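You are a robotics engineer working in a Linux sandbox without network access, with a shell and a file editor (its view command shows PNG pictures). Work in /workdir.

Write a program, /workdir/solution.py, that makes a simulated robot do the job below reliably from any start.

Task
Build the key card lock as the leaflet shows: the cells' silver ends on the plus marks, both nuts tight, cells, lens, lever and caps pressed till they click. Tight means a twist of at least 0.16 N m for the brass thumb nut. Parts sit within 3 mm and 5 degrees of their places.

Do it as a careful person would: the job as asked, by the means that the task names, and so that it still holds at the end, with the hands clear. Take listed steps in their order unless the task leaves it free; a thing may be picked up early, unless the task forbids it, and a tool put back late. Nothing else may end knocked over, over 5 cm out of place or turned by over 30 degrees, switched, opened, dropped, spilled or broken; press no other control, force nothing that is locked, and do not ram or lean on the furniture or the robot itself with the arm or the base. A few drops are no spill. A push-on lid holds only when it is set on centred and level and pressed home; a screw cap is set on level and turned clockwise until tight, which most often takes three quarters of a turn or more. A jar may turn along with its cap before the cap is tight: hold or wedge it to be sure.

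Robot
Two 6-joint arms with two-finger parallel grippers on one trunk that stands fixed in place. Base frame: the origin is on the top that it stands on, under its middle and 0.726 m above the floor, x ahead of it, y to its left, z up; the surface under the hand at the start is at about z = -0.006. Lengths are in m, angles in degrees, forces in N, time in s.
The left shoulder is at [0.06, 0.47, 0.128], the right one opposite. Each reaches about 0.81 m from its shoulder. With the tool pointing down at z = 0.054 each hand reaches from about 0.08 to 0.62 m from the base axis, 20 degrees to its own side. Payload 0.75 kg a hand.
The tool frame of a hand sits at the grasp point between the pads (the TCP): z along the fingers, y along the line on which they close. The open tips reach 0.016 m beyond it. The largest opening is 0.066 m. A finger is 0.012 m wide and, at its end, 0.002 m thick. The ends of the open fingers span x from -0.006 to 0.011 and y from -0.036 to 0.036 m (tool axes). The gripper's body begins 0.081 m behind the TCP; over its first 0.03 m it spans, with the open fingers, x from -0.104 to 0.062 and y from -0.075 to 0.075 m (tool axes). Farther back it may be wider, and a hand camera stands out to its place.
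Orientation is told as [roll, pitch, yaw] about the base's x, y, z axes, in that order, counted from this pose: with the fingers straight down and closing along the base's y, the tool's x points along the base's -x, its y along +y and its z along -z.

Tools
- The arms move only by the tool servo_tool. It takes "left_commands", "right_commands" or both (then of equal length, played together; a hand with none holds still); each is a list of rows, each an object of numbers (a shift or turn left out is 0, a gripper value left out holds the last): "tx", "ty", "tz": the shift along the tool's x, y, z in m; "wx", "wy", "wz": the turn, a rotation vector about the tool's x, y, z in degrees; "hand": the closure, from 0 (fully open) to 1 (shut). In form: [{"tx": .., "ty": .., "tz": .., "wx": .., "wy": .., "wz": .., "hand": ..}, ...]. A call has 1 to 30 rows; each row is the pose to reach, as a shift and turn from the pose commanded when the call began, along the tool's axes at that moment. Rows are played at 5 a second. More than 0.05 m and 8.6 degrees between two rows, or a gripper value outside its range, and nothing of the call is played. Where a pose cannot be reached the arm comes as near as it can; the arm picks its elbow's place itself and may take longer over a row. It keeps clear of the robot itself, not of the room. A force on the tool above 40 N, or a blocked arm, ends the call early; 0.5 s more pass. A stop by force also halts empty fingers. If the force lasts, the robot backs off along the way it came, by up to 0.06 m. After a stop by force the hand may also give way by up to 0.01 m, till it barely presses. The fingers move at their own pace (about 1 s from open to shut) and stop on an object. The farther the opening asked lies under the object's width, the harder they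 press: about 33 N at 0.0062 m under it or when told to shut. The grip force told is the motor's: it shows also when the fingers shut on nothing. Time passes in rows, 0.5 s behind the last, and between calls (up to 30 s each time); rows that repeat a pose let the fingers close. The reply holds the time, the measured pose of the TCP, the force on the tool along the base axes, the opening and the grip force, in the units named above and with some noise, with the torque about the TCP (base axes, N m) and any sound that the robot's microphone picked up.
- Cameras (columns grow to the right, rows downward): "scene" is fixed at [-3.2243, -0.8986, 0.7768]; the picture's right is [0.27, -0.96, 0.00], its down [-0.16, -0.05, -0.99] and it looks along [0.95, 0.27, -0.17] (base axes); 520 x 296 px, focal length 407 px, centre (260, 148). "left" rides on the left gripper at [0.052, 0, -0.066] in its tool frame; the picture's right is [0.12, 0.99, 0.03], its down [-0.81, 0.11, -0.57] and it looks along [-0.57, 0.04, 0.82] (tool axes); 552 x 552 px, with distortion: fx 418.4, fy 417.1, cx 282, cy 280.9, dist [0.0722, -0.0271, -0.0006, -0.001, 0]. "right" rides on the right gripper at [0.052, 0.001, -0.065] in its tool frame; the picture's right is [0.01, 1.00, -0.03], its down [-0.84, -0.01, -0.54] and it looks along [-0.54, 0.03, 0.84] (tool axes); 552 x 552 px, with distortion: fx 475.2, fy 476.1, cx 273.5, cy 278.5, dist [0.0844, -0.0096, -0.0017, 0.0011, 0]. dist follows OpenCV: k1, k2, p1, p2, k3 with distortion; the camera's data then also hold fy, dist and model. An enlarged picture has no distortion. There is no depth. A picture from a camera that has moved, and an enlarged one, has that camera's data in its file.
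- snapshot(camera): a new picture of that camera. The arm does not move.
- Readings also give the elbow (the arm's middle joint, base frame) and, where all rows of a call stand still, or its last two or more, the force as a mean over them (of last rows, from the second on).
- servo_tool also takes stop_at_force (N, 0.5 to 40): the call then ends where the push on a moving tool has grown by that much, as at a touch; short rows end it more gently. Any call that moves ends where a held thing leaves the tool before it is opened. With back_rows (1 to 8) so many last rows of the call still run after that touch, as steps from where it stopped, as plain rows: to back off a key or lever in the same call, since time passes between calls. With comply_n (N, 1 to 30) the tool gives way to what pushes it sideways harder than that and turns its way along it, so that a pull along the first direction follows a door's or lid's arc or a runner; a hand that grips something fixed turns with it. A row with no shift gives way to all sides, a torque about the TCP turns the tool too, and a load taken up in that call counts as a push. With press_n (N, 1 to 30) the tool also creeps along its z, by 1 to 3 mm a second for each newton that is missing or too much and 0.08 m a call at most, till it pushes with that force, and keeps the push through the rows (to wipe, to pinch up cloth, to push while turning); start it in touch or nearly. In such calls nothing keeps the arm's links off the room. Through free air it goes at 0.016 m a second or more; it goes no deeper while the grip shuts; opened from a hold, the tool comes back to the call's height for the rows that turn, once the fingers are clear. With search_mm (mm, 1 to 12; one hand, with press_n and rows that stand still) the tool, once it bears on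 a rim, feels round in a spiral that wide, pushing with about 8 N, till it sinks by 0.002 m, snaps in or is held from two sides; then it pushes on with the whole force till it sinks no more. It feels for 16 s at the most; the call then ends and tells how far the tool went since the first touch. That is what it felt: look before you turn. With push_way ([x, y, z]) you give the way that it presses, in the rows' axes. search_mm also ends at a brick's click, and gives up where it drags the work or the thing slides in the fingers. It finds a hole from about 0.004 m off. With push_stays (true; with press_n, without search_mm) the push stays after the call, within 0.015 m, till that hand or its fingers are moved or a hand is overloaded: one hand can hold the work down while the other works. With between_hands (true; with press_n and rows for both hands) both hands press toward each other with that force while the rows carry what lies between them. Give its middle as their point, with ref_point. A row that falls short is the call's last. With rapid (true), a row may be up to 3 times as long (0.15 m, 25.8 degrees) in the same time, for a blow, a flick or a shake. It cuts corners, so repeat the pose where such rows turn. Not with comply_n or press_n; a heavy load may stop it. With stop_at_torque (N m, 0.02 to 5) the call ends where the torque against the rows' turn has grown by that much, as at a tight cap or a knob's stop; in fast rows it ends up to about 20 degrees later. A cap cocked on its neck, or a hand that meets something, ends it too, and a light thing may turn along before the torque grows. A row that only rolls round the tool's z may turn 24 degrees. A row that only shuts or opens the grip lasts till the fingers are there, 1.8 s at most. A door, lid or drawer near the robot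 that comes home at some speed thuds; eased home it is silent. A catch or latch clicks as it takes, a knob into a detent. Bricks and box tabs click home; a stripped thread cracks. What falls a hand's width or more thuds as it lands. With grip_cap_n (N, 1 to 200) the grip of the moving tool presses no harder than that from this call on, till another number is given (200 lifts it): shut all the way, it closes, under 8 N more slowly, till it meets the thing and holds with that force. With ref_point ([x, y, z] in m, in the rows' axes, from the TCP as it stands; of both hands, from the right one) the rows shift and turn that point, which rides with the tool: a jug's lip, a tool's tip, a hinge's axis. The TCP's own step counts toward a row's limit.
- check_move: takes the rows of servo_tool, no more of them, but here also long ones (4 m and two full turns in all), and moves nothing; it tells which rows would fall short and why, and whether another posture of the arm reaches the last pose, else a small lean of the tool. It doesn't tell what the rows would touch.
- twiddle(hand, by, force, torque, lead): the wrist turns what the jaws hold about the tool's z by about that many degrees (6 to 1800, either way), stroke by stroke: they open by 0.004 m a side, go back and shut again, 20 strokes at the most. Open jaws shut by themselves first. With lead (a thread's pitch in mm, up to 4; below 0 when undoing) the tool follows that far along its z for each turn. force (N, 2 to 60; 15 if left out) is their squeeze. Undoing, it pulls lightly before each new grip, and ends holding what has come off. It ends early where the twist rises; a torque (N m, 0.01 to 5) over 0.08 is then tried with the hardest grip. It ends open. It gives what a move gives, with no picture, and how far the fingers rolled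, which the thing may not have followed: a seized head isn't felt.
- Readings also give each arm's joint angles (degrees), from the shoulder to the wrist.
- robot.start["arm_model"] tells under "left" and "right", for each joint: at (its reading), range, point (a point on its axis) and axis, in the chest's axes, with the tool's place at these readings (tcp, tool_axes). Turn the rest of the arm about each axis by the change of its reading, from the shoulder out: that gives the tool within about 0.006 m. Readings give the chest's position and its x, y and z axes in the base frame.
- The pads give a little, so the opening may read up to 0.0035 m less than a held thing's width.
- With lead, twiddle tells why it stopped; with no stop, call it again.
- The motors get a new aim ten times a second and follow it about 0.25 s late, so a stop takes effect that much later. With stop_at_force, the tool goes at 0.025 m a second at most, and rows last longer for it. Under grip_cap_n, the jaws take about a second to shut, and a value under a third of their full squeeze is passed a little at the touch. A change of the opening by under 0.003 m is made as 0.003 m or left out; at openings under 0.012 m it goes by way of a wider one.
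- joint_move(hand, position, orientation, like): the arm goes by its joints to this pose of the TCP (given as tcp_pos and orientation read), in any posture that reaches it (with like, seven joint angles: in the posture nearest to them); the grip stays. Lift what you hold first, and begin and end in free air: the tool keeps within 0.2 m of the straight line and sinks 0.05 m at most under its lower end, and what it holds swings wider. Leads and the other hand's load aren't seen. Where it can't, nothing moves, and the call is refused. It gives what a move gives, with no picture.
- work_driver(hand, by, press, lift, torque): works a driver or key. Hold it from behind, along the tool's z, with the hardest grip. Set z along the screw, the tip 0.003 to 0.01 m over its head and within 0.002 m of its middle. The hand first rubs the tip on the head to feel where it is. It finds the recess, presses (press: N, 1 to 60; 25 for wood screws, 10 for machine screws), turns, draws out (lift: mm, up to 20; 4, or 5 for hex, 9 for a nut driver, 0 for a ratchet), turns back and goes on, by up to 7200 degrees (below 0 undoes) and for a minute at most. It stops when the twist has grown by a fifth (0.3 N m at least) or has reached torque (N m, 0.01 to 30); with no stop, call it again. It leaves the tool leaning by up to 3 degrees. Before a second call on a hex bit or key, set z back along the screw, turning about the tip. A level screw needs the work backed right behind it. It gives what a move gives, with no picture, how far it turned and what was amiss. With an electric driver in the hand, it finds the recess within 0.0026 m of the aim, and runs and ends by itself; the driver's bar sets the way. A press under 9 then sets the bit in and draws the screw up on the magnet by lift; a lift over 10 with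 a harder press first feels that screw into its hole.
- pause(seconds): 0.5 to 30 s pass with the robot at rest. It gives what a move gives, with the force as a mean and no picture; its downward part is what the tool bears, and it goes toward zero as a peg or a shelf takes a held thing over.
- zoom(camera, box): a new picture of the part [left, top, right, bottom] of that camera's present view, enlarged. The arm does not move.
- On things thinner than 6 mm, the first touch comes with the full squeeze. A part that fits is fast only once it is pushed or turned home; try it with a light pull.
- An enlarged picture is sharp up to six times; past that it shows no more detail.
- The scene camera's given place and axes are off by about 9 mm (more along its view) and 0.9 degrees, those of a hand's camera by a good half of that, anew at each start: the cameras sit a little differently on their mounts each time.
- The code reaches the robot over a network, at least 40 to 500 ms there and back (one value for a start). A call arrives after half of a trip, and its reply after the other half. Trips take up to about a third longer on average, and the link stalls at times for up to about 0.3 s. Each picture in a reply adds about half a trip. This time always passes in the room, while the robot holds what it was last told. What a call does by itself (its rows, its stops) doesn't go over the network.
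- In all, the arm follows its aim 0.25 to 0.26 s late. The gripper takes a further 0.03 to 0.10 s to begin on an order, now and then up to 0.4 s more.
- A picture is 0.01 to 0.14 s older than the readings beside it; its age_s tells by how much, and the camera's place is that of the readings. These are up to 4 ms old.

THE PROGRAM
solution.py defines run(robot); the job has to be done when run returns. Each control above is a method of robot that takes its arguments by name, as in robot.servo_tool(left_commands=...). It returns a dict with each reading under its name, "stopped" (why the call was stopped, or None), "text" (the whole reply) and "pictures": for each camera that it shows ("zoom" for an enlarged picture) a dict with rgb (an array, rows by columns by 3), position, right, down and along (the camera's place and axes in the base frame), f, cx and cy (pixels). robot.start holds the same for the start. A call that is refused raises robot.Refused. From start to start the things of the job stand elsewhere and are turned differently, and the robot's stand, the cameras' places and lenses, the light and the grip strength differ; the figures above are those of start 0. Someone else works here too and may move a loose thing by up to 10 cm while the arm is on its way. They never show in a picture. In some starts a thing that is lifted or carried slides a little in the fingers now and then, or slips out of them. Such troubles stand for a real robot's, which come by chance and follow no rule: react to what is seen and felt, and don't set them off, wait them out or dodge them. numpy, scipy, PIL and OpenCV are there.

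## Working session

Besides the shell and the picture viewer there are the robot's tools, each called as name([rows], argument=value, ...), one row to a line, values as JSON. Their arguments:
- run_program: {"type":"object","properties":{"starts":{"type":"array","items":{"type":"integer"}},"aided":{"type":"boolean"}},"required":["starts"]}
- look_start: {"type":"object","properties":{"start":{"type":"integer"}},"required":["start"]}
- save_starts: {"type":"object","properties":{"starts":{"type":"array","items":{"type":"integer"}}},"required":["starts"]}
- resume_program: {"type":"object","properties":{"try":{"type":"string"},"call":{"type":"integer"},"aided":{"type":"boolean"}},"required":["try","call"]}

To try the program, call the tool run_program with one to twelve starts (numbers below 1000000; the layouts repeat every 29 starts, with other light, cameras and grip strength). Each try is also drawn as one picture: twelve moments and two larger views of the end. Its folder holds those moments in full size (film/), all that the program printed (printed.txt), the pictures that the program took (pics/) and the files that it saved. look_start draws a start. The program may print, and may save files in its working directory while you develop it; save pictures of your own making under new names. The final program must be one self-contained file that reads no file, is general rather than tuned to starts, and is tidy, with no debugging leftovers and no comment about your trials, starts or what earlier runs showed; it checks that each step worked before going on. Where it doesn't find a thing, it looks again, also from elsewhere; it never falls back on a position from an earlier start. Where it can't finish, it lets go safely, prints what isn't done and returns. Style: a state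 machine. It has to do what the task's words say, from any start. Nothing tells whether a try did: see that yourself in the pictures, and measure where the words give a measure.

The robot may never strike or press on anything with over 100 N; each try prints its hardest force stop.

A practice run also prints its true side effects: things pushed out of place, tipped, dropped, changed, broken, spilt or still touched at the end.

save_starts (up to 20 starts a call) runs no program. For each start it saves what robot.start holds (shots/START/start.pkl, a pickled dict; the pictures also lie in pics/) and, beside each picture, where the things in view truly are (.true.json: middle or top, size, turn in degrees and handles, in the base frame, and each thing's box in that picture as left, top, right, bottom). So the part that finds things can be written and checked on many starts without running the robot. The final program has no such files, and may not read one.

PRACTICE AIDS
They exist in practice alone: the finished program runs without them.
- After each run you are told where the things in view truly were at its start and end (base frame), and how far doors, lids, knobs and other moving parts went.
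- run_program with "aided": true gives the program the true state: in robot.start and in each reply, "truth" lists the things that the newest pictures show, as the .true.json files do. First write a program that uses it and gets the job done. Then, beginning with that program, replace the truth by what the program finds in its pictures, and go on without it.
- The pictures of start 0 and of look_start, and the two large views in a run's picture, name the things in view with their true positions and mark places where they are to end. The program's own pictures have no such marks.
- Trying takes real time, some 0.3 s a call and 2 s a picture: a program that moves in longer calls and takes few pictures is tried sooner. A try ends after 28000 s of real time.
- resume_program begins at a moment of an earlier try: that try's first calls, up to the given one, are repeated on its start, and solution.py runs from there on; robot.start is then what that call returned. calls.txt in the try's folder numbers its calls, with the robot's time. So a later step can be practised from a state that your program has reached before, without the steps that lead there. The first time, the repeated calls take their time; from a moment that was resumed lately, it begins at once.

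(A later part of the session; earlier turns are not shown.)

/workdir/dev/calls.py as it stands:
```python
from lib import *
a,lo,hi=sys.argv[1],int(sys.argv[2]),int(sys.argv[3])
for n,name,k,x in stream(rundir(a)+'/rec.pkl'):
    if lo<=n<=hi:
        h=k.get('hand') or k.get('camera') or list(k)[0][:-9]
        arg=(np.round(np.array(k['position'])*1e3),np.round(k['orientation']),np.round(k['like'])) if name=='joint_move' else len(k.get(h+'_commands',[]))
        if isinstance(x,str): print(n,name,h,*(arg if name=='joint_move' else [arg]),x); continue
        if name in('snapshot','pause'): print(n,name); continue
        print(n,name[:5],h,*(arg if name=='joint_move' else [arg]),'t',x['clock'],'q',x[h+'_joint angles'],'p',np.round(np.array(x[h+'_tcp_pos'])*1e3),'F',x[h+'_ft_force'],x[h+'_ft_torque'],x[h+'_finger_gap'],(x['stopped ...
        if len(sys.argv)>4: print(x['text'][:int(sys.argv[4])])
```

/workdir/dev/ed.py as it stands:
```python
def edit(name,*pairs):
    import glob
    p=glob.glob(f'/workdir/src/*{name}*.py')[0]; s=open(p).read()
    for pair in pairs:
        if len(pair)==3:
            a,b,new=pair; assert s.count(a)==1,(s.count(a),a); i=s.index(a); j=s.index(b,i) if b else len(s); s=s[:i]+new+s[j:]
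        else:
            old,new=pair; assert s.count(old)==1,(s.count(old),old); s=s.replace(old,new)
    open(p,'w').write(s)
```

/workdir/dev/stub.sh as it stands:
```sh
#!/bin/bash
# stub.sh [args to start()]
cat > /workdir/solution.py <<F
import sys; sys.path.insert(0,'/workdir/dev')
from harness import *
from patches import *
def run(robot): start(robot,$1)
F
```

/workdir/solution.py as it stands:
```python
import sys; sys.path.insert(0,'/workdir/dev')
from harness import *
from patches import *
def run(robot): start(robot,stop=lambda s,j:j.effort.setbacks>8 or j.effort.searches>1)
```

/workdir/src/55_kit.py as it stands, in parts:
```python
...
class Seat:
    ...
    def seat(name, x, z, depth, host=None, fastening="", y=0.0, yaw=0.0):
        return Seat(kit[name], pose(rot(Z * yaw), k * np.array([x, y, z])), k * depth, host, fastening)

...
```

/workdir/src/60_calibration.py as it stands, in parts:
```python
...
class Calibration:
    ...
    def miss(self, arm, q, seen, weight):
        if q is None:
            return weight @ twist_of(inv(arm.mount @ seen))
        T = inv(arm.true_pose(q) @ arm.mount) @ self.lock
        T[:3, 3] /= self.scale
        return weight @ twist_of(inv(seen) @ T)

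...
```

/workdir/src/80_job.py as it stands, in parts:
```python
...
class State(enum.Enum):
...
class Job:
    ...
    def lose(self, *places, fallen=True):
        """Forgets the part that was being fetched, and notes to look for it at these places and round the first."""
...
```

```bash
cd /workdir; cat src/50_arm.py
```

```text
# ---------------------------------------------------------------- arms

DOWN = np.diag([-1.0, 1.0, -1.0])
UPPER_ARM, FOREARM, HAND = np.array([59.55, 0.0, 300.0]), 300.0, 199.74
FLANGE = np.array([[0.0, 0.0, 1.0], [0.0, 1.0, 0.0], [-1.0, 0.0, 0.0]])
JOINT_RANGE = np.array([[-172, -100, 6, -170, 8, -171], [172, 68, 174, 170, 123, 171]]) * DEG
WIDEST = 66.0
TIP, PAD = np.array([3.5, 0.0, 14.5]), np.array([2.5, 0.0, 10.0])
COMPLIANCE = np.array([0.42, 0.17, 0.2, 0.75, 0.4, 2.0]) * DEG
SHOULDER = np.eye(6)[1]
FOOT = np.array([(x, side * y, 52, radius) for x, y, radius in ((-19, 46, 68), (47, 29, 66)) for side in (-1, 1)])
SHORTFALLS = ("out of reach", "robot's body")


class Setback(Exception):
    """A step went otherwise than planned."""


def finger_shape(gap):
    """The outlines of both fingers in the tool's frame."""
    s = Shape()
    for k in (-1, 1):
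        y = k * gap / 2
        s.line((-0.5, y, 14.45), (8.3, y, 14.45)).line((-1.85, y + 0.1 * k, 13.45), (-15.8, y + 3.95 * k, -27.55))
        s.line((9.5, y, 13.45), (14.4, y + 15.5 * k, -15.55))
    return s


def finger_hull(gap, side):
    """The corners of one finger in the tool's frame."""
    corners = np.array([(-1.5, 0, 14.5), (9.4, 0, 14.5),
                        (-22, 5.5, -46), (13, 5.5, -46), (19.5, 33, -46), (-22, 33, -46)])
    return (corners + (0, gap / 2, 0)) * (1, side, 1)


@functools.cache
def hand_balls(gap):
    """Balls (x, y, z, radius) in the tool's frame that fill the fingers, the gripper and its cameras."""
    balls = []
    for h in (0, 2.5, 5, 8, 12, 16, 21, 27, 34, 42, 52, 64, 78):
        for x in np.linspace(-1.5 - 0.4 * h, 9.4 + 0.2 * h, 4):
            for y in np.linspace(0, min(1.5 + 0.45 * h, 24), 2 + (h > 20)) + gap / 2:
                balls += [(x, side * y, 14.5 - h, 0.07 * h) for side in (-1, 1)]
    balls += [(x, y, -97, 21) for x in (-12, 12) for y in range(-64, 65, 16)]
    balls += [(52, 0, -70, 13), (48, 0, -95, 20), (-65, 0, -140, 24)]
    balls += [(x, y, -130, 27) for x in (-90, -108) for y in (-10, 10)]
    return np.array(balls + [(0, 0, z, 45) for z in (-135, -170, -205)])


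def as_balls(points, radius=0.0):
    return np.c_[points, np.broadcast_to(radius, len(points))]


def between(balls, others):
    return (norm(balls[:, None, :3] - others[:, :3], axis=2) - balls[:, 3:] - others[:, 3]).min()


def closure(gap):
    return float(np.clip(1 - gap / WIDEST, 0, 1))


def tool_pose(point, yaw, pitch=0.0, roll=0.0):
    return pose(rot(Z * yaw) @ rot(Y * pitch) @ rot(X * roll) @ DOWN, point)


class Arm:
    """One arm: its kinematics, what it was found to be off by, and motion against its joints' friction."""

    def __init__(self, robot, name):
        self.robot, self.name = robot, name
        self.side = 1 if name == "left" else -1
        start = robot.start
        self.shoulder = 1e3 * np.add(start["arm_model"][name]["point"][1], (0, 0, start["chest position"][2]))
        self.errors = np.zeros(17)
        self.given_mount = np.eye(4)
        self.take(start)
        self.aim = self.before = self.q
        self.sounds = ""
        self.shunned = []
        self.other = None
        picture = start["pictures"][name]
        axes = Rotation.from_matrix(np.transpose([picture[k] for k in ("right", "down", "along")])).as_matrix()
        self.given_mount = inv(self.tool) @ pose(axes, 1e3 * np.array(picture["position"]))

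    # Kinematics.

    def chain(self, q):
        """The tool's pose and the joints' axes and places, by the arm's drawing."""
        R, point, axes, points = np.eye(3), self.shoulder, [], []
        links = ((Z, 0 * X), (Y, UPPER_ARM), (Y, FOREARM * X), (X, 0 * X), (Y, 0 * X), (X, HAND * X))
        for angle, (axis, link) in zip(q - (0, 0, np.pi / 2, 0, 0, 0), links):
            axes.append(R @ axis)
            points.append(point)
            R = R @ rot(axis * angle)
            point = point + R @ link
        return pose(R @ FLANGE, point), np.array(axes), np.array(points)

    def solve(self, T):
        """The joint angles for a pose by the arm's drawing, or None beyond its reach."""
        wrist = T[:3, 3] - HAND * T[:3, 2] - self.shoulder
        far, upper = norm(wrist), norm(UPPER_ARM)
        if not 60 < far < upper + FOREARM:
            return None
        crank = np.arctan2(UPPER_ARM[0], UPPER_ARM[2])
        q0 = np.arctan2(wrist[1], wrist[0])
        q1 = (np.arctan2(norm(wrist[:2]), wrist[2]) - crank
              - np.arccos((upper ** 2 + far ** 2 - FOREARM ** 2) / (2 * upper * far)))
        q2 = np.pi + crank - np.arccos((upper ** 2 + FOREARM ** 2 - far ** 2) / (2 * upper * FOREARM))
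        M = (rot(Z * q0) @ rot(Y * (q1 + q2 - np.pi / 2))).T @ T[:3, :3] @ FLANGE.T
        return np.array([q0, q1, q2, np.arctan2(M[1, 0], -M[2, 0]), np.arccos(np.clip(M[0, 0], -1, 1)),
                         np.arctan2(M[0, 1], M[0, 2])])

    def loads(self, q):
        """The torque of the arm's weight on each joint, in N m."""
        T, axes, points = self.chain(q)
        masses = ((2, 0.8, 0.3 * points[1] + 0.7 * points[2]), (3, 0.7, (points[2] + points[3]) / 2),
                  (6, 0.9, points[3] + T[:3, :3] @ (-10, 0, 90)))
        torque = np.zeros(6)
        for joints, mass, centre in masses:
            lever = (centre - points)[:joints]
            torque[:joints] += 9.81e-3 * mass * (lever[:, 0] * axes[:joints, 1] - lever[:, 1] * axes[:joints, 0])
        return torque

    def deflection(self, q):
        """What the true joint angles exceed their readings by."""
        return DEG * (self.errors[:6] + np.r_[0, 0, 0, self.errors[15:], 0] * self.loads(q))

    def true_pose(self, q):
        return shift(*self.errors[12:15]) @ self.chain(q + self.deflection(q))[0]

    def joints_for(self, T):
        """The readings at which the tool truly has this pose, or None where it cannot."""
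        q = self.solve(shift(*-self.errors[12:15]) @ T)
        if q is None:
            return None
        q = q - self.deflection(q - DEG * self.errors[:6])
        return q if np.all((JOINT_RANGE[0] < q) & (q < JOINT_RANGE[1])) else None

    @property
    def mount(self):
        return self.given_mount @ step(self.errors[6:12] * spread(1, 1, 1, 1))

    @property
    def tool(self):
        return self.true_pose(self.q)

    @property
    def camera(self):
        return self.tool @ self.mount

    def gaze(self, point, distance, yaw, pitch=0.0, roll=0.0):
        """The tool's pose from which the camera has the point in its picture, just clear of the fingers."""
        T = tool_pose(point, yaw, pitch, roll)
        return T @ shift(*-apply(self.mount, (0, -0.12 * distance, distance)))

    def backed(self, tool, height):
        """The tool's pose on its way down to a grip. A rolled tool comes in along its fingers at the last,
        a leaning one keeps the grip in view, and close to the arm's foot it comes from outside."""
        sideways = tool[:3, 1] * tool[2, 1] * min(height, 18)
        sideways += tool[:3, 2] * (1, 1, 0) * max(height - 22, 0) * (abs(tool[2, 0]) > 0.55)
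        out = (tool[:3, 3] - self.shoulder) * (1, 1, 0)
        return shift(*height * Z - sideways + unit(out) * np.clip(160 - norm(out), 0, max(height - 30, 0))) @ tool

    def balls(self, q, gap):
        """Balls that fill the hand, the forearm and the upper arm's bend at these readings."""
        q = q + DEG * self.errors[:6]
        T, _, points = self.chain(q)
        hand = hand_balls(round(gap))
        bend = self.shoulder + rot(Z * q[0]) @ rot(Y * q[1]) @ (UPPER_ARM * Z)
        arm = as_balls([bend, *np.linspace(points[2], points[3], 7)], 40)
        return np.r_[as_balls(apply(T, hand[:, :3]), hand[:, 3]), arm]

    def upper_arm(self, q):
        elbow = self.chain(q)[2][2]
        return as_balls(np.linspace(self.shoulder - 0.1 * (elbow - self.shoulder), elbow, 12), np.linspace(62, 45, 12))

    def own_room(self, q, gap):
        """How far the hand keeps from where the robot does not let it go: its foot and upper arm."""
        hand = hand_balls(round(gap))
        hand = np.c_[apply(self.chain(q - self.lag(q, 0))[0], hand[:, :3]), hand[:, 3]]
        return min(between(hand, FOOT + (*self.shoulder[:2], 0, 0)), between(hand[-30:], self.upper_arm(q)) + 16)

    def sees_past(self, T, point):
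        """Whether the camera, at this pose of the tool, sees past the upper arm to the point."""
        balls, line = self.upper_arm(self.solve(T)), np.linspace((T @ self.mount)[:3, 3], point, 15)
        return bool(np.all(norm(line[:, None] - balls[:, :3], axis=2) > balls[:, 3] + 15))

    def levers(self, q, point):
        """How each joint shifts and turns a point of the tool."""
        T, axes, points = self.chain(q + DEG * self.errors[:6])
        return np.c_[np.cross(axes, apply(T, point) - points), axes]

    def bearing(self, point):
        return np.arctan2(point[1] - self.shoulder[1], point[0] - self.shoulder[0])

    # Readings and commands.

    def take(self, reply):
        """Notes a reply's readings; the joint angles and the tool's pose are blended, as each is rounded."""
        self.reply = reply
        self.gap = 1e3 * reply[f"{self.name}_finger_gap"]
        self.squeeze = reply[f"{self.name}_gripper_force"]
        self.force = np.array(reply[f"{self.name}_ft_force"])
        q = np.delete(reply[f"{self.name}_joint angles"], 2) * DEG * (-self.side, 1, 1, -self.side, 1, -self.side)
        T, axes, points = self.chain(q)
        R = Rotation.from_euler("xyz", reply[f"{self.name}_orientation"], degrees=True).as_matrix() @ DOWN
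        J = np.c_[np.cross(axes, T[:3, 3] - points) / 0.2, axes / (0.05 * DEG)].T
        miss = np.r_[(1e3 * np.array(reply[f"{self.name}_tcp_pos"]) - T[:3, 3]) / 0.2,
                     rotvec(R @ T[:3, :3].T) / (0.05 * DEG)]
        self.q = q + np.linalg.solve(J.T @ J + np.eye(6) / (0.04 * DEG) ** 2, J.T @ miss)
        return reply

    def settle(self, reply, aim, expected=None):
        """Notes the outcome of a motion, and tells whether the expected stop ended it."""
        self.before = self.q
        self.take(reply)
        self.sounds += str(reply.get("heard", ""))
        stop = reply["stopped"] or next((words for words in SHORTFALLS if words in reply["text"]), None)
        self.aim = self.q - 0.8 * self.lag(self.q, 0) if stop else aim
        if stop and not (expected and expected in stop):
            self.shunned += [aim] * ("left the tool" not in stop)
            raise Setback(f"the {self.name} arm stopped: {stop}")
        return bool(stop)

    def play(self, aims, gap=None):
        """Sends the motors through these joint angles, five a second."""
        path, last = [], self.aim
        for aim in aims:
            move = twist_of(inv(self.chain(last)[0]) @ self.chain(aim)[0])
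            path += list(np.linspace(last, aim, 2 + int(max(norm(move[:3]) / 42, norm(move[3:]) / (7.5 * DEG))))[1:])
            last = aim
        for start in range(0, len(path), 30):
            back, rows = inv(self.chain(self.aim)[0]), []
            for aim in path[start:start + 30]:
                move = twist_of(back @ self.chain(aim)[0]) / spread(1e3, 1e3, 1, 1)
                rows.append(dict(zip(("tx", "ty", "tz", "wx", "wy", "wz"), move.tolist())))
                if gap is not None:
                    rows[-1]["hand"] = closure(gap)
            self.settle(self.robot.servo_tool(**{f"{self.name}_commands": rows}), aim)

    def fingers(self, gap):
        self.play([self.aim] * 3, gap)

    def roll(self, angle, pace=23.9, torque=None):
        """Turns the last joint alone to this angle, by pace degrees a row; tells whether the torque stopped it."""
        by = (angle - self.aim[5]) / DEG
        rows = [{"wz": part} for part in np.linspace(0, by, 2 + int(abs(by) / pace))[1:].tolist()]
        stop = {"stop_at_torque": torque} if torque else {}
        reply = self.robot.servo_tool(**{f"{self.name}_commands": rows}, **stop)
        return self.settle(reply, np.r_[self.aim[:5], angle], "torque")

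    def lag(self, q, way):
        """What the readings exceed the aim by, once the joints have moved in these directions (-1 to 1)."""
        load = self.loads(q)
        sag = np.array([0, 0.17, 0.1, 0.34, 0.46, 0]) * load + 0.11 * SHOULDER
        friction = np.array([0.14, 0.64 + 0.07 * abs(load[1]), 0.46, 0.1, 0.27, 0.2])
        return DEG * (sag - np.clip(way, -1, 1) * friction)

    # Motions.

    def swing(self, q):
        """Goes by the joints to these readings, which also makes the motors' aim known."""
        aim = q - self.lag(q, (q - self.q) / (0.2 * DEG))
        T = self.chain(aim)[0]
        like = np.insert(aim / DEG * (-self.side, 1, 1, -self.side, 1, -self.side), 2, 0)
        angles = Rotation.from_matrix(T[:3, :3] @ DOWN).as_euler("xyz", degrees=True)
        try:
            reply = self.robot.joint_move(hand=self.name, position=(T[:3, 3] / 1e3).tolist(),
                                          orientation=angles.tolist(), like=like.tolist())
        except self.robot.Refused:
            self.shunned.append(q)
            raise
        self.settle(reply, aim)
        self.confirm(16)

    def ease(self, stops):
        """Goes gently through these readings."""
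        path = [self.q]
        for q in stops:
            a, rows = path[-1], int(np.abs((q - path[-1]) / DEG / (3.5, 2, 3.5, 5, 5, 7)).max()) + 3
            speed = np.minimum(np.minimum(np.arange(rows) + 1, rows - np.arange(rows)), 3)
            path += list(a + np.outer(np.cumsum(speed) / speed.sum(), q - a))
        self.follow(path)
        self.confirm(16)

    def confirm(self, tolerance):
        """Makes sure that nothing but friction keeps the tool from its aim."""
        q = np.clip(self.q, *(self.aim + self.lag(self.q, way) for way in (1, -1)))
        note("   off", norm((self.true_pose(q) - self.tool)[:3, 3]), norm(self.force))
        if norm((self.true_pose(q) - self.tool)[:3, 3]) > tolerance:
            self.shunned.append(q)
            raise Setback(f"something is in the {self.name} arm's way")

    def reach(self, T):
        q = self.joints_for(T)
        if q is None:
            raise Setback(f"a pose is beyond the {self.name} arm's reach")
        return q

    def glide(self, *poses, pace=12.0):
        """Moves the tool along straight lines through the poses, by about pace mm a row."""
        path, last = [self.q], self.tool
        for T in poses:
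            move = twist_of(inv(last) @ T)
            count = 2 + int(max(norm(move[:3]), 150 * norm(move[3:])) / pace)
            path += [self.reach(last @ step(move * np.sin(a) ** 2)) for a in np.linspace(0, np.pi / 2, count + 1)[1:]]
            last = T
        self.follow(path)

    def follow(self, path):
        """Goes through these readings, a row for each, aiming off for sag and friction."""
        ways = [(path[min(k + 1, len(path) - 1)] - path[max(k - 3, 0)]) / (0.2 * DEG) for k in range(1, len(path))]
        self.play([q - self.lag(q, way) for q, way in zip(path[1:], ways)])

    def rise(self, height):
        """Lifts the tool straight up, as far as the arm reaches."""
        for part in (1, 0.75, 0.5, 0.25):
            T = shift(z=part * height) @ self.tool
            q = self.joints_for(T)
            if q is not None and q[2] > 17 * DEG:
                return self.glide(T)

    def heave(self, weight):
        """Lifts a stretched arm by the shoulder alone, so that a load too heavy for it shows before the elbow bends."""
        if self.loads(self.q)[1] + 0.55 * weight > 9.8:
            self.ease([self.q - 5 * DEG * SHOULDER])

    def landing(self, point, height):
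        """The readings at which a point of the tool gets to this height by the shoulder alone."""
        q = self.q
        for _ in range(2):
            q = q + SHOULDER * (height - apply(self.true_pose(q), point)[2]) / self.levers(q, point)[1, 2]
        return q

    def trim(self, T, point, tolerance=0.35, yaw_tolerance=0.5 * DEG, tries=5):
        """Sets the wrist so that the shoulder alone will bring a point of the tool to where it is at the pose T.

        The joints stick, so each one that is off is shaken into place with a fading swing."""
        goal, bias = apply(T, point), np.zeros(6)
        for _ in range(tries):
            q = self.landing(point, goal[2])
            there = self.true_pose(q)
            miss = np.r_[(goal - apply(there, point))[:2], rotvec(T @ inv(there))[2]]
            change = np.r_[0, 0, 0, np.linalg.solve(self.levers(q, point)[3:, [0, 1, 5]].T, miss)]
            off = np.abs(change) > np.r_[np.full(5, tolerance / HAND), yaw_tolerance]
            note("   trim", miss / (1, 1, DEG))
            if not off.any():
                return
            q = self.q + change * off
            aim = q - self.lag(q, 0) + bias * off
            self.play([aim + off * k * DEG for k in (1.1, -0.9, 0.7, -0.55, 0.4, -0.2, 0)])
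            bias += 0.5 * off * (q - self.q)

    def land(self, point, height, force=0.0):
        """Lowers a point of the tool by the shoulder alone, while friction keeps the other joints in place."""
        q = self.landing(point, height)
        aim = q - self.lag(q, 1) - COMPLIANCE * self.levers(q, point)[:, 2] * force / 1e3
        self.play(np.linspace(self.aim, np.where(SHOULDER, aim, self.aim), 5)[1:])

    def approach(self, T, point, exactly):
        """Brings a point of the tool down to where it is at the pose T."""
        goal = apply(T, point)
        self.glide(shift(z=0.5) @ T, pace=5)
        self.confirm(8)
        miss = apply(self.tool, point) - goal
        note("  glided", miss)
        if norm(miss[:2]) > (0.7 if exactly else 2.0):
            self.trim(shift(z=miss[2]) @ T, point, 0.5 if exactly else 1.0, 2 * DEG, 3)
        if apply(self.tool, point)[2] > goal[2] + 2:
            self.land(point, goal[2] + 0.5)
        note("  landed", apply(self.tool, point) - goal)

    def bear(self, T, point, force, shake=()):
        """Goes to the pose T, pushes straight down at a point of the tool, and shakes the joints by these angles."""
        q = self.reach(T)
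        torque = -self.levers(q, point)[:, 2] * force / 1e3
        aim = q + COMPLIANCE * torque - self.lag(q, (q - self.q) / (0.3 * DEG) + torque)
        self.play([*np.linspace(self.aim, aim, 4)[1:], *(aim + angles for angles in shake), aim])

    def relax(self):
        self.play(np.linspace(self.aim, self.q - self.lag(self.q, -0.4 * SHOULDER), 4)[1:])

    # The camera.

    def look(self):
        """A new picture, with the fingers and arms masked and the camera's true pose attached."""
        view = View(self.robot.snapshot(camera=self.name)["pictures"][self.name])
        view.q, view.gap = self.q, self.gap
        other = self.other
        view.limbs = np.r_[self.upper_arm(self.q), other.upper_arm(other.q), other.balls(other.q, other.gap)]
        self.register(view)
        return view

    def register(self, view, margin=5):
        view.camera = self.true_pose(view.q) @ self.mount
        view.blocked[:] = 0
        view._responses.clear()
        for side in (-1, 1):
            hull = finger_hull(view.gap, side)
            points = apply(inv(self.mount), np.linspace(hull[[0, 1, 1, 0]], hull[2:], 8).reshape(-1, 3))
            outline = cv2.convexHull(np.clip(view.project(points), -5e3, 5e3).astype(np.int32))
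            cv2.fillConvexPoly(view.blocked, outline, 1)
            cv2.polylines(view.blocked, [outline], True, 1, 2 * margin)
        for centre, radius in zip(apply(inv(view.camera), view.limbs[:, :3]), view.limbs[:, 3] + 3):
            if centre[2] > max(radius, 0.82 * norm(centre[:2])):
                cv2.circle(view.blocked, view.project(centre).astype(int).tolist(),
                           int(radius * view.focal[0] / centre[2]), 1, -1)
```

```bash
cd /workdir; cat src/55_kit.py; cat dev/harness.py dev/patches.py
```

```text
# ---------------------------------------------------------------- parts and seats

ALL_ROUND, HALF_ROUND, ACROSS_Y, ACROSS_X = range(0, 360, 15), range(0, 180, 15), (0, 180), (90, 270)
LEANS = (0, 10, -10, 20, -20, 30, -30)
STEEP, FROM_BELOW = (40, -40, 50, -50), (70, -70, 90, -90, 110, -110, 130, -130, 140, -140, 160, -160, 180)


@dataclass(eq=False)
class Grip:
    """The tool's pose in a part's frame, the width it holds, how awkward it is, whether it serves at a seat,
    and how the part is tipped when it is stood on its foot with this grip."""
    T: np.ndarray
    width: float
    cost: float
    fits: bool
    tipped: np.ndarray = None


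@dataclass(eq=False)
class Kind:
    """A kind of part. Its colour is given against the table's, and it looks the same when turned by the period.
    The odd grips serve when it has tumbled."""
    name: str
    shape: Shape
    colour: tuple
    clarity: float
    grips: list
    period: float = TURN
    rests: tuple = (np.eye(4),)
    axis: tuple = (0, 0, 1)
    patch: np.ndarray = None
    scattered: bool = True
    odd_grips: list = field(default_factory=list)
    reversible: bool = False
    weight: float = 0.0

    def yaws(self, pitch):
        """Turns about the vertical that make a difference."""
        return np.arange(0, self.period or TURN * (self.axis[2] == 0) or pitch, pitch)

    def likenesses(self):
        """The turns that leave the part as it is."""
        return [turn(np.multiply(self.axis, a)) for a in np.arange(0, TURN - 1e-6, self.period or 15 * DEG)]

    def lying(self, angle, like):
        """How it rests when it is tipped over by this angle, to the same side as at a given pose."""
        T = turn(Y * angle) @ turn(Z * np.arctan2(like[2, 1], -like[2, 0])) @ shift(z=-self.shape.middle[2])
        return shift(z=-apply(T, self.shape.points)[:, 2].min()) @ T

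    def overturned(self, T):
        return T @ turn(np.pi * X, np.mean(self.shape.bounds, 0))

    def nearest(self, T, other):
        """The likeness of the pose T that is turned most like the other pose."""
        angle = rotvec(inv(T) @ other) @ self.axis
        return T @ turn(np.multiply(self.axis, angle - wrap(angle, self.period) if self.period else angle))


@dataclass(eq=False)
class Seat:
    """Where a part belongs in the lock, how far above that it first meets the seat, and what holds it there."""
    kind: Kind
    T: np.ndarray
    depth: float
    host: "Seat" = None
    fastening: str = ""
    origin: np.ndarray = None
    found: np.ndarray = None
    fastened: bool = False
    done: bool = False


def squeezed(held, grip):
    """A part's pose in the tool's frame, once the shutting fingers have pushed it to their middle."""
    return shift(y=-apply(held @ grip.T, PAD)[1]) @ held


def make_kit(k):
    """The kinds of part of a kit that is k times the nominal size."""

    def grips(centre, width, yaws, leans=LEANS, rolls=(0,), cost=0.0, fits=True):
        return [Grip(tool_pose(k * np.array(centre), yaw * DEG, 0, roll * DEG) @ turn(Y * lean * DEG)
                     @ shift(*-PAD - 1.73 * abs(np.sin(2 * lean * DEG)) * Z), k * width, cost, fits)
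                for lean in leans for yaw in yaws for roll in rolls]

    def odd(high, low, width, yaws=(0,), from_below=None):
        return (grips(high * Z, width, yaws, STEEP, fits=False)
                + grips(low * Z, width, from_below or yaws, FROM_BELOW, fits=False))

    def endwise(height, yaws=(0,), aside=0.0):
        """Grips on the two ends of a part that lies on its side."""
        return [grip for yaw in yaws for roll in (90, -90) for x in (-3, 0, 3)
                for grip in grips(rot(Z * yaw * DEG) @ (x, -aside * np.sign(roll), height / 2), height,
                                  [yaw], [0], [roll], 4 + abs(x), False)]

    def cap(name, radius, bore, height, colour, clarity):
        return Kind(name, cap_shape(radius, bore, height), colour, clarity, grips(7 * Z, 2 * radius, [0]), 0,
                    patch=k * (height * Z + 6.5 * np.array([X, Y, 0 * X, -X, -Y])),
                    odd_grips=odd(7.5, 4.5, 2 * radius) + endwise(height, aside=bore))

    def ring(name, radius, bore, height, colour, clarity):
        return Kind(name, ring_shape(radius, bore, height), colour, clarity, grips(7 * Z, 2 * radius, [0]), 0,
                    odd_grips=odd(7.5, 4.5, 2 * radius) + endwise(height, aside=bore + 1), reversible=True)

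    def righting(way, yaw, height, lift):
        """A grip on the lying lever's hub, with one finger beside the bar."""
        T = tool_pose(k * height * Z, (90 - way * 65) * DEG, 60 * DEG) @ turn(Z * yaw) @ shift(*-PAD)
        return Grip(T, k * 27.8, 0, False, shift(z=lift) @ turn(-Y * way * 17 * DEG, -13.5 * way * k * X))

    def toppling(way, yaw):
        """A grip on the upper wall of a cover that lies on its side."""
        T = tool_pose(k * np.array([0, 22 * way, 14.75]), 0, 0, -way * np.pi / 2) @ turn(Z * yaw) @ shift(*-PAD)
        return Grip(T, k * 29.5, 0, False, turn(X * way * 36 * DEG, -30 * way * k * Y))

    along_bar = [grip for y, cost in ((-28, 0), (-60, 5), (-92, 12)) for width, rolls in ((20, [0]), (12.8, (90, -90)))
                 for grip in grips((0, y, 25.4), width, ACROSS_X, LEANS, rolls, cost, False)]
    on_side = [shift(z=13.9 * k) @ turn(X * 2.1 * DEG) @ turn(Y * way * np.pi / 2) @ shift(z=-18 * k)
               for way in (-1, 1)]
    kinds = [
        Kind("cell", cell_shape(), (0.8, -0.6, -0.35), 0.52,
             grips(0 * Z, 13.9, ACROSS_Y) + grips(0 * Z, 50.3, ACROSS_X, [0], cost=8)
             + [grip for x in (-14, 14) for grip in grips(x * X, 13.9, ACROSS_Y, (0, 25, -25), cost=5, fits=False)],
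             0, (shift(z=6.95 * k),), (1, 0, 0), k * np.linspace(-21 * X, -13 * X, 5),
             odd_grips=grips(0 * Z, 13.9, ACROSS_Y, STEEP, fits=False)),
        Kind("hub", hub_shape(), (0.38, -0.72, -0.42), 0.68, grips(13 * Z, 24.8, ALL_ROUND),
             odd_grips=odd(13, 9, 24.8, ALL_ROUND, [yaw for yaw in ALL_ROUND if abs(wrap(yaw, 180)) < 50])
             + endwise(17.8, ALL_ROUND, 6)),
        Kind("motor", motor_shape(), (0.16, -0.14, 0.3), 0.6,
             grips((0, -9, 13), 19.7, ACROSS_X) + grips((0, -1, 12), 39.7, ACROSS_Y, cost=4),
             odd_grips=odd(11, 9, 41, ACROSS_Y) + grips((0, -9, 11), 19.7, ACROSS_X, STEEP, fits=False)),
        Kind("board", board_shape(), (-0.46, -0.55, -0.57), 0.65, grips(9.5 * Z, 20, ALL_ROUND),
             odd_grips=odd(5, 2, 44, ACROSS_Y)),
        ring("spring ring", 19.9, 12.85, 10.9, (-0.16, 0.32, -0.3), 0.7),
        ring("coil", 15.9, 10.35, 10.5, (0.69, -0.52, -0.58), 0.72),
        Kind("key cylinder", key_cylinder_shape(), (0.33, -0.65, -0.33), 0.65,
             grips(16 * Z, 17, HALF_ROUND), np.pi,
             odd_grips=odd(14, 10, 17, HALF_ROUND) + endwise(22.7, HALF_ROUND, 1)),
        Kind("holder", Shape().tube(22, 0, 22, 6.5).tube(7, 0, 4, edges=""), (0.36, -0.39, -0.17), 0.7, [], 0),
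        Kind("spindle", spindle_shape(), (0.16, -0.12, 0.0), 0.6, grips(42 * Z, 8, [0]), np.pi / 2, (),
             odd_grips=grips(40 * Z, 8, [0], STEEP) + odd(27, 27, 8) + endwise(54, range(0, 90, 15), 3),
             scattered=False, reversible=True),
        Kind("cover", cover_shape(), (0.35, -0.55, -0.15), 0.65, grips(17 * Z, 60, ACROSS_Y),
             odd_grips=[toppling(way, yaw) for way in (-1, 1) for yaw in (0, np.pi)], scattered=False, weight=2),
        Kind("nut", nut_shape(), (0.4, -0.73, -0.37), 0.73, grips(8 * Z, 23.8, [0]), 0,
             odd_grips=odd(9.5, 7, 23.8) + endwise(14, aside=5)),
        Kind("lever", lever_shape(), (0.3, -0.5, -0.1), 0.6,
             grips(22 * Z, 27.8, (258, 270, 282)) + grips(22 * Z, 27.8, (78, 90, 102), cost=4)
             + along_bar + [righting(way, *how) for way in (-1, 1) for how in ((0, 5.2, 0.5), (np.pi, 3.8, 3.5))],
             rests=(np.eye(4), *on_side), weight=1),
        cap("keyhole cap", 12, 9, 12, (0.15, -0.11, -0.05), 0.56),
        cap("lens", 21, 16, 13, (0.18, -0.12, -1.2), 0.65),
        cap("lever cap", 14, 11.1, 12, (0.47, -0.24, -0.56), 0.66),
    ]
    for kind in kinds:
        kind.shape = kind.shape.scaled(k)
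    return {kind.name: kind for kind in kinds}


def make_seats(kit, k, bay_turns):
    """The seats in the leaflet's order."""

    def seat(name, x, z, depth, host=None, fastening="", y=0.0, yaw=0.0):
        return Seat(kit[name], pose(rot(Z * yaw), k * np.array([x, y, z])), k * depth, host, fastening)

    hub, board, cover = seat("hub", HUB_X, 0, 5.9), seat("board", BOARD_X, 3.7, 5.5), seat("cover", 0, -3, 32)
    spindle = seat("spindle", HUB_X, 2, 16, hub)
    lever = seat("lever", HUB_X, 26.5, 29.5, spindle, "click")
    return [*(seat("cell", x, 9.3, 9, None, "click", y, yaw) for (x, y), yaw in zip(BAYS, bay_turns)),
            hub, seat("motor", MOTOR_X, 0, 6), board,
            seat("spring ring", HUB_X, 5.9, 12, hub), seat("coil", BOARD_X, 5.3, 13.4, board),
            seat("key cylinder", KEY_X, 0, 7.8), spindle, cover,
            seat("nut", -STUD_X, 26.5, 12, None, "thread"), seat("nut", STUD_X, 26.5, 12, None, "thread"),
            lever, seat("keyhole cap", KEY_X, 26.5, 5, cover, "click"), seat("lens", BOARD_X, 26.5, 5, cover, "click"),
            seat("lever cap", HUB_X, 60.5, 5, lever, "click")]


import sys,os,time,pickle,re,traceback
import lib
from lib import *
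class Rec:
    def __init__(s,robot): s.r=robot; s.start=robot.start; s.Refused=robot.Refused; s.n=0; s.clock=0; s.f=open('rec.pkl','wb'); s.truth=None
    def __getstate__(s): return {}
    def __setstate__(s,d): pass
    def __getattr__(s,name):
        if name.startswith('_'): raise AttributeError(name)
        def call(**k):
            s.n+=1
            try: r=getattr(s.r,name)(**k)
            except s.Refused as e: pickle.dump((s.n,name,k,str(e)),s.f); raise
            s.clock=r.get('clock',s.clock); d={a:b for a,b in r.items() if a!='pictures'}
            if name=='snapshot':
                d['pictures']={c:{**p,'rgb':cv2.imencode('.png',np.asarray(p['rgb'],np.uint8),[cv2.IMWRITE_PNG_COMPRESSION,1])[1]} for c,p in r['pictures'].items()}; s.truth=r.get('truth')
                lib.note('  #',s.n)
            for m in re.findall(r'[^.\n]*(?:[Ss]ound|hear|click|thud|crack)[^\n]*',r.get('text','')): lib.note('  SOUND',m[:200])
            pickle.dump((s.n,name,k,d),s.f); s.f.flush(); return r
        return call
def start(robot,stop=None,resume=None,patch=None):
    cv2.setNumThreads(1); rec=Rec(robot); out=open('log.txt','w'); os.makedirs('st',exist_ok=True); t0=time.time(); tf=open('tracks.pkl','wb')
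    def fmt(a):
        if isinstance(a,Move): return f'{a.arm.name} cost {a.cost:.0f} ({a.source.cost:.0f},{a.target.cost:.0f}) gaps {a.source.gap:.0f},{a.target.gap:.0f} from {a.source.T[:2,3].round()} to {"seat" if a.seat else a.target.T[:2,3].round()} lean {180-tilt_of(a.source.T@a.grip.T)/DEG:.0f}' if a.arm else 'none'
        return f'{a:.2f}' if isinstance(a,(float,np.floating)) else re.sub(r'\s+',' ',str(a)).replace('[ ','[') if isinstance(a,np.ndarray) else str(a)
    def note(*a):
        if isinstance(a[0],State):
            pickle.dump((a[0],a[1]),open(f'st/{rec.n}.pkl','wb')) if not a[1].views else None
            print(a[0].name,a[1].seat.kind.name if a[1].seat else '',f'@{rec.n} t={rec.clock:.0f}',file=out,flush=True)
            if stop and stop(a[0],a[1]): raise StopIteration
        else: print(*map(fmt,a),file=out,flush=True)
    lib.note=note; track=View.track
    def tr(v,shape,T,frame,sigma,screens=(),reach=0):
        sc,R=track(v,shape,T,frame,sigma,screens,reach); M=inv(v.camera)@R
        if sys._getframe(1).f_code.co_name not in('judge','revisit'): pickle.dump((rec.n,sys._getframe(1).f_code.co_name,sc,v.project(apply(M,v.edges(shape,M,v.local(screens))[1])).astype(np.float16)),tf); tf.flush()
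        return sc,R
    View.track=tr
    if resume:
        state,job=pickle.load(open(resume,'rb')); job.robot=rec
        for a in job.arms: a.robot=rec
    else: state,job=State.FIND_LOCK,Job(rec)
    if patch: state=patch(job,state) or state
    try: job.run(state)
    except StopIteration: pass
    except Exception: traceback.print_exc(file=out); print(traceback.format_exc()[-300:])
    print(f'sim {rec.clock:.0f} real {time.time()-t0:.0f} cpu {time.process_time():.0f}'); out.flush()
from lib import *
def rekit(job,state=None):
    sc=job.scene; kit=make_kit(sc.scale)
    for n,k in kit.items(): sc.kit[n].__dict__=k.__dict__
    for a,b in zip(sc.seats,make_seats(sc.kit,sc.scale,[yaw_of(s.T) for s in sc.seats[:4]])): a.T,a.depth=b.T,b.depth

def goto(name):
    def f(job,state): rekit(job); return State[name]
    return f

def dropper(p=0.6,only=None,then=None):
    """Development only: lets go of parts on their way, to exercise the recovery."""
    import lib
    def patch(job,state):
        if job.scene: rekit(job)
        play=Arm.play; fate={}
        def rigged(arm,aims,gap=None):
            names=[f.name for f in __import__('traceback').extract_stack()]; seat=job.seat
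            if job.held is not None and gap is None and seat is not None:
                i=job.scene.seats.index(seat); rng=np.random.default_rng([i,int(abs(job.scene.lock[0,3])*100)])
                go,where,part=rng.random()<p and (not only or seat.kind.name in only),rng.random(),rng.random()
                here=('rise' in names and 'pick' in names) if where<.3 else ('ease' in names and 'heave' not in names)
                if go and here and not getattr(seat,'dropped',0):
                    seat.dropped=1; aims=list(aims); k=max(2,int(len(aims)*part)+1); play(arm,aims[:k]); before=arm.before
                    arm.fingers(arm.gap+7); arm.before=before; lib.note('SETBACK (rigged drop)')
                    raise Setback('rigged: left the tool')
            return play(arm,aims,gap)
        Arm.play=rigged
        return State[then] if then else None
    return patch

def coverfix(job,state):
    rekit(job); job.effort.fallen=True; job.seat.origin=jobat('43_139',617).move.source.T; return State.CHOOSE
```

```bash
cd /workdir/dev; cat lg.sh; for s in 178 168 174 165 166 167; do echo == $s; grep -A22 "^PICK spindle" ../runs/051_start$s/log.txt | grep "close\|gripped\|held\|PICK"; grep "sits spindle" ../runs/051_start$s/log.txt; done
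```

```text
#!/bin/bash
# lg.sh RUN_START from to
d=/workdir/runs/$(printf %03d ${1%_*})_start${1#*_}
awk -v a=$2 -v b=$3 '/^[A-Z_]+ .*@/{split($0,p,"@");n=p[2]+0} n>=a&&n<=b' $d/log.txt | grep -v "${4:-trim}" | cut -c1-150 | tr '\n' '|' | sed 's/|\([A-Z]\)/\n\1/g; s/  */ /g'; echo
== 178
PICK spindle @451 t=741
  close 0.73 [-0.52 -0.15 0.38 0.18 0.03 0.64]
  gripped 6.20 7.41 [1.03 0.69 -0.93 -0.04 0.06 0.19] [-0.6 0.1 1.1]
  held 0.66 6.20 [1.24 -0.17 -1.06 0.28 -0.31 3.11]
  held 0.67 6.20 [1.26 -0.27 -0.84 0.37 -0.34 4.54]
  held 0.72 6.20 [1.39 -0.36 -1.05 0.22 -0.23 5.13]
  sits spindle 0.69 [0.88 -0.15 -1.3 ] [0.6 0.69 3.94] False
== 168
PICK spindle @387 t=806
  close 0.54 [-1.16 0.24 0.92 -0.05 -0.01 -1.26]
  gripped 6.30 7.44 [0.22 -0.03 0.65 -0.03 -0.04 -0.13] [0.6 1.1 2.4]
  held 0.64 6.30 [0.36 -0.09 0.43 0.04 -0.21 1.08]
  held 0.80 6.30 [0.81 -0.22 -0.19 0.03 -0.1 1.66]
  held 0.82 6.30 [1.06 -0.28 -0.59 -0.02 -0.2 1.62]
  sits spindle 0.65 [0.66 0.35 -1.09] [-0.51 0.99 0.2 ] False
== 174
PICK spindle @396 t=717
  close 0.76 [-0.42 0.33 0.76 0.18 0.06 0.75]
  gripped 6.30 7.47 [0.24 0.79 -1.04 -0.24 -0.1 0.22] [-0.2 0.1 2.1]
  held 0.86 6.30 [0.97 -0.1 -1.35 -0.34 -0.1 -0.03]
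  held 0.85 6.30 [1.36 -0.09 -1.94 -0.32 -0.18 -0.2 ]
  held 0.89 6.30 [1.52 -0.05 -2.15 -0.19 -0.34 -0.32]
  sits spindle 0.66 [0.49 -0.24 -1.27] [0.68 0.85 1.15] False
== 165
== 166
== 167
PICK spindle @418 t=684
  close 0.63 [0.01 -0.21 0.55 -0.34 0.04 -0.96]
  gripped 6.40 7.42 [-1.59 -0.51 -3.09 0.04 -0.44 0.05] [0.9 -0.1 1.6]
  held 0.65 6.40 [-1.19 0.04 -3.16 -0.06 -0.36 0.29]
  held 0.68 6.40 [-1.21 0. -3.23 -0.05 -0.37 0.83]
  held 0.70 6.40 [-1.07 -0.01 -3.41 -0.01 -0.27 1.12]
  sits spindle 0.70 [0.25 -0.29 -1.28] [0.58 0.45 0.2 ] Falsegrep: ../runs/051_start165/log.txt: No such file or directory
grep: ../runs/051_start165/log.txt: No such file or directory
grep: ../runs/051_start166/log.txt: No such file or directory
grep: ../runs/051_start166/log.txt: No such file or directory
```

```bash
cd /workdir/dev; ./lg.sh 51_167 636 665 "route" | cut -c1-220; python calls.py 51_167 643 650 | cut -c1-300
```

```text
CHECK nut @639 t=1128| off 1.09 3.29| # 642| off 0.24 3.39| # 644| located 0.68 0.88 [0.14 -0.42 -0.01] [-0.11 -0.91 -0.03]| measured 0.57 [-0.18 -0.13 0.44 -0.03 -0.22 -0. ]| located 0.73 0.93 [0.07 -0.3 -0.22] [-0.02 -
CHOOSE nut @644 t=1135| plan lever right cost 66 (1,1) gaps 26,26 from [ 44. -579.] to [ 82. -208.] lean 12
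INSPECT lever @644 t=1135| off 0.65 2.93| off 0.55 3.01| # 647| seen lever 0.64 [-2.06 -5.27 0.39 -1.5 0.07 -0.14]
PICK lever @647 t=1148| # 650| close 0.58 [-0.14 -0.68 -0.02 -0.16 -0. -0.01]
SETBACK the right arm stopped: stopped in row 6 (right hand): the force on the tool passed its limit at 51 N (the readings are from after the stop); t
RECOVER lever @651 t=1153
CHOOSE lever @652 t=1155| plan lever right cost 66 (1,1) gaps 26,26 from [ 50. -581.] to [ 82. -208.] lean 13
INSPECT lever @652 t=1155| off 1.06 2.47| # 655| seen lever 0.76 [3.38 4.47 -0.2 -0.17 0.38 0.6 ]
PICK lever @655 t=1168| # 658| close 0.62 [-0.18 -0.39 -0.28 -0.02 0.05 0.07]| off 1.75 12.79| glided [-0.78 0.75 1.9 ]| landed [-0.78 0.75 1.9 ]| gripped 11.60 11.86 [0.63 -1.02 1.78 0.21 0.16 0.29] [-2.2 4.1 21.6]| # 6
SET_DOWN lever @662 t=1177| off 1.17 0.58| # 667| held 0.71 11.60 [1.51 -0.03 2.02 0.19 2.62 0.14]| down [0.72 1.82 -0.66 -0.71 0.04 0.26] [-0.8 -3.7 15. ]|
643 joint right [ 237. -263.  132.] [  3. -26. -21.] [ 69. -16.   0. 130. -29.  66. 102.] t 1134.9 q [68.2, -14.8, 0.0, 129.9, -28.6, 66.3, 101.0] p [ 236. -263.  127.] F [1.4, 2.7, 1.5] [-0.1, 0.03, -0.04] 0.0657  
644 snapshot
645 joint right [ 279. -505.  100.] [-18.  -5. -13.] [  7. -20.   0. 138. -20.  65.  30.] t 1145.5 q [7.5, -18.8, 0.0, 137.7, -20.2, 65.5, 30.6] p [ 278. -504.   97.] F [2.5, 1.3, 0.8] [-0.04, 0.14, 0.01] 0.0657  
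646 joint right [ 130. -626.   72.] [-3. 12. -8.] [-54. -24.   0. 146. -11.  65. -41.] t 1147.5 q [-53.5, -22.6, 0.0, 145.6, -11.5, 64.8, -40.4] p [ 130. -626.   70.] F [1.3, -2.6, 0.8] [0.05, 0.08, 0.0] 0.0657  
647 snapshot
648 servo right 3 t 1149.5 q [-54.0, -22.6, 0.0, 145.5, -11.2, 64.8, -41.1] p [ 130. -626.   70.] F [2.4, -1.2, -0.5] [0.08, 0.06, -0.02] 0.0257  
649 servo right 5 t 1151.2 q [-53.9, -15.2, 0.0, 148.3, -12.2, 55.2, -37.5] p [ 133. -629.   33.] F [0.4, -0.3, 2.4] [0.09, 0.06, -0.02] 0.0257  
650 snapshot
```

```bash
cd /workdir/dev; python calls.py 51_167 650 662 | cut -c1-400; python show.py 51_167 647 650 655 658
```

```text
650 snapshot
651 servo right 6 t 1153.2 q [-53.7, -12.7, 0.0, 149.7, -13.4, 51.4, -36.9] p [ 132. -629.   20.] F [-0.5, 1.3, 3.0] [0.02, -0.08, 0.04] 0.0259 stopped in row 6 (right hand): the force on the tool passed  
652 servo right 4 t 1154.6 q [-53.6, -18.6, 0.0, 147.0, -12.3, 59.6, -38.3] p [ 132. -629.   50.] F [0.2, 0.3, -2.6] [-0.09, -0.05, 0.04] 0.0257  
653 joint right [ 132. -632.   74.] [  3. -11. 170.] [-55. -23.   0. 144. -11.  65. 141.] t 1165.9 q [-54.7, -21.8, 0.0, 145.4, -11.2, 64.2, 140.2] p [ 128. -628.   68.] F [-0.8, -0.4, -2.3] [-0.06, -0.1, 0.04] 0.0257  
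654 servo right 3 t 1167.5 q [-54.3, -21.8, 0.0, 145.3, -11.4, 64.4, 141.4] p [ 129. -628.   68.] F [-1.7, -0.1, -2.3] [-0.08, -0.06, 0.02] 0.0497  
655 snapshot
656 servo right 3 t 1170.8 q [-54.3, -21.8, 0.0, 145.1, -11.4, 64.5, 141.3] p [ 130. -629.   69.] F [-0.5, 1.1, -1.9] [-0.08, -0.05, 0.01] 0.0257  
657 servo right 4 t 1172.2 q [-55.6, -17.9, 0.0, 149.1, -11.9, 56.4, 141.1] p [ 126. -627.   39.] F [0.5, -0.1, 2.9] [0.07, 0.03, -0.04] 0.0257  
658 snapshot
659 servo right 6 t 1174.2 q [-55.4, -14.0, 0.0, 151.1, -13.0, 50.6, 142.4] p [ 126. -626.   18.] F [-1.4, 3.2, 12.3] [0.31, -0.03, 0.04] 0.0261  
660 servo right 3 t 1175.6 q [-55.4, -13.9, 0.0, 151.0, -13.3, 50.3, 142.7] p [ 126. -628.   19.] F [-2.2, 4.1, 21.6] [0.18, -0.15, -0.01] 0.0116  
661 servo right 5 t 1177.2 q [-55.3, -22.8, 0.0, 146.3, -11.6, 63.6, 139.5] p [ 125. -627.   67.] F [0.3, -0.1, -4.9] [-0.12, -0.11, 0.02] 0.0116  
662 snapshot
```

View /workdir/view/a.png

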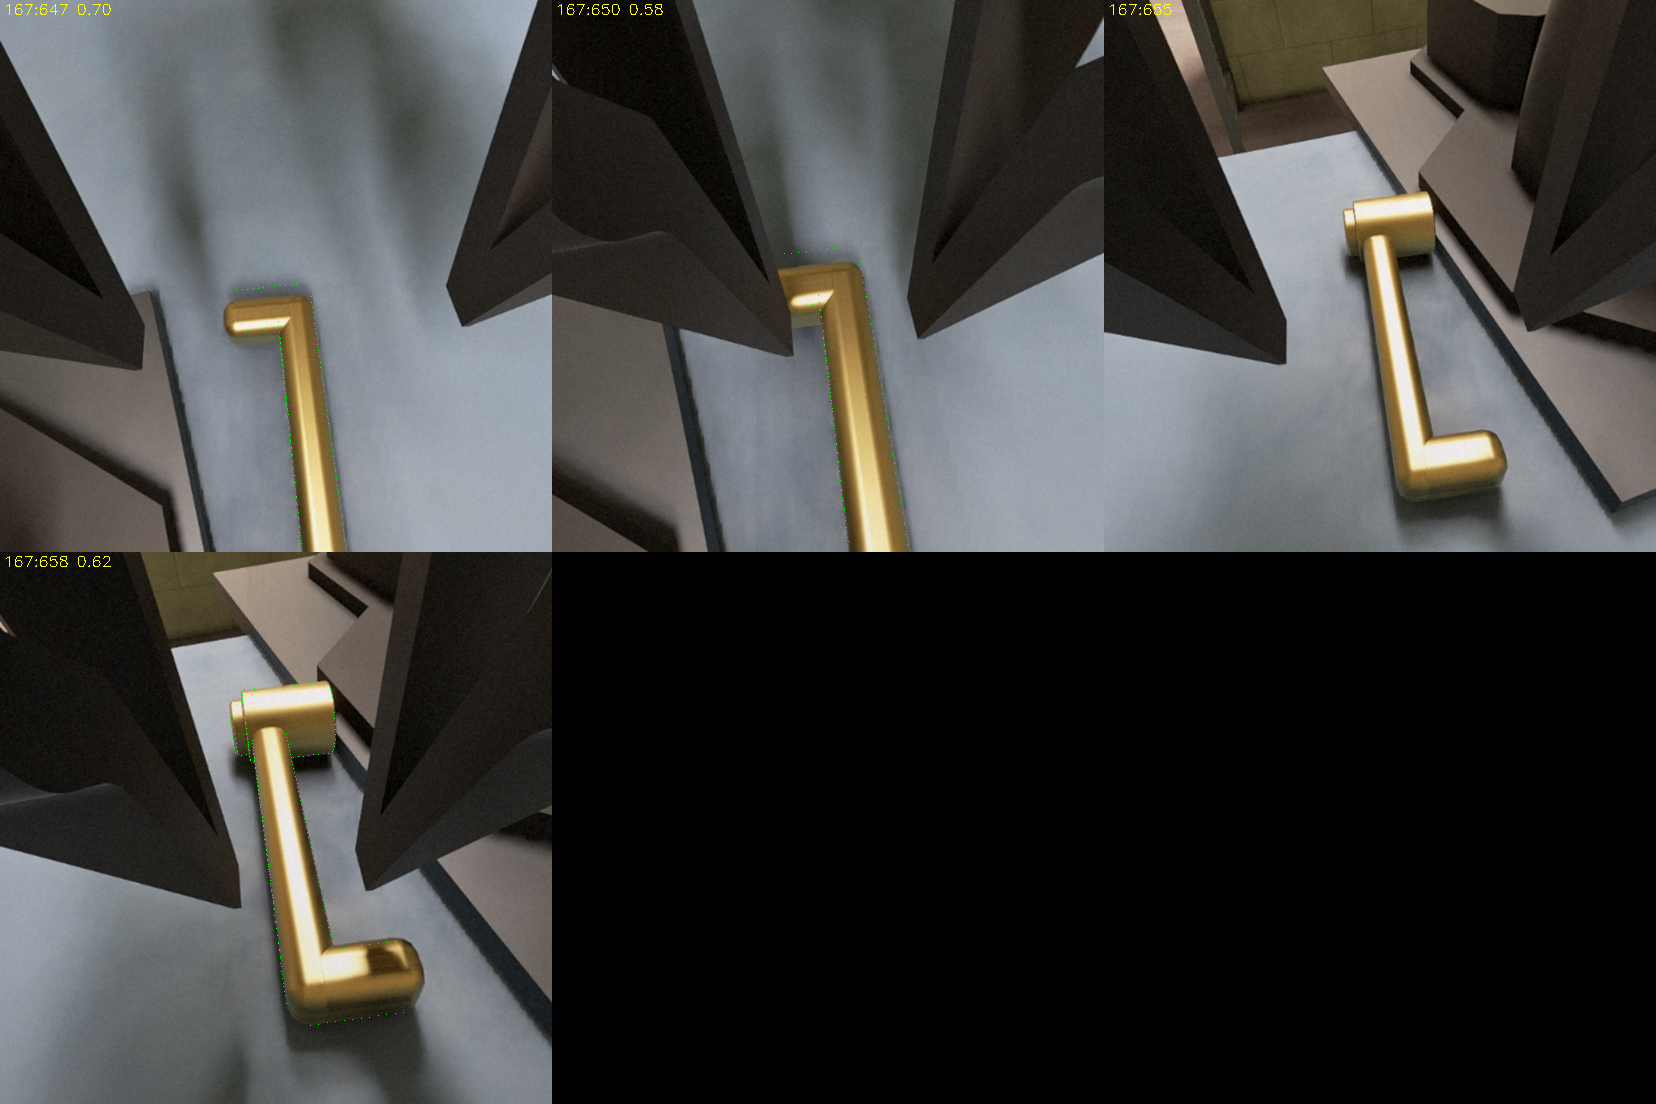

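```bash
cd /workdir/dev; cat > t_tmp.py <<'E'
from ed import edit
edit('55_kit',("""    along_bar = [grip for y, cost in ((-28, 0), (-60, 5), (-92, 12)) for width, rolls in ((20, [0]), (12.8, (90, -90)))
""","""    along_bar = [grip for y, cost in ((-28, 0), (-56, 5), (-80, 10), (-92, 30))
                 for width, rolls in ((20, [0]), (12.8, (90, -90)))
"""))
edit('80_job',("""        sigma, tried = np.array([1.5, 0.4, 1.0, 0.7 * DEG, 2.5 * DEG, 2.5 * DEG]), []
""","""        sigma, tried = np.r_[1.5, 0.4, 1.0, DEG * np.array([0.7, 2.5, 0.2 if kind.name == "spindle" else 2.5])], []
"""),
("""    fallen: bool = False
""","""    fallen: bool = False
    regripped: bool = False
"""),
("""        error = max(norm(miss) / 2.6, norm(turned) / (4.5 * DEG))
""","""        error = max(norm(miss) / 2.6, norm(turned) / DEG / (4.5 if seat.fastening or effort.flaws > 2 else 3.5))
"""),
("""        elif loose and miss[2] < seat.depth - 2 and norm(turned) < 12 * DEG and effort.flaws % 2:
            seat.found = T
            return State.REGRIP
        else:
            self.lose(point)
""","""        elif loose and miss[2] < seat.depth - 2 and norm(turned) < 12 * DEG and not effort.regripped:
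            seat.found, effort.regripped = T, True
            return State.REGRIP
        else:
            effort.regripped = False
            self.lose(point)
"""))
E
python t_tmp.py; ./stub.sh "stop=lambda s,j:s.name=='CHOOSE' and j.seat.done,resume='/workdir/runs/051_start174/st/256.pkl',patch=rekit"; ls ../runs/051_start174/st | sort -n | awk '$1+0>235 && $1+0<270' | tr '\n' ' '
```

```text
238.pkl 245.pkl 249.pkl 252.pkl 256.pkl 261.pkl 263.pkl 265.pkl 
```

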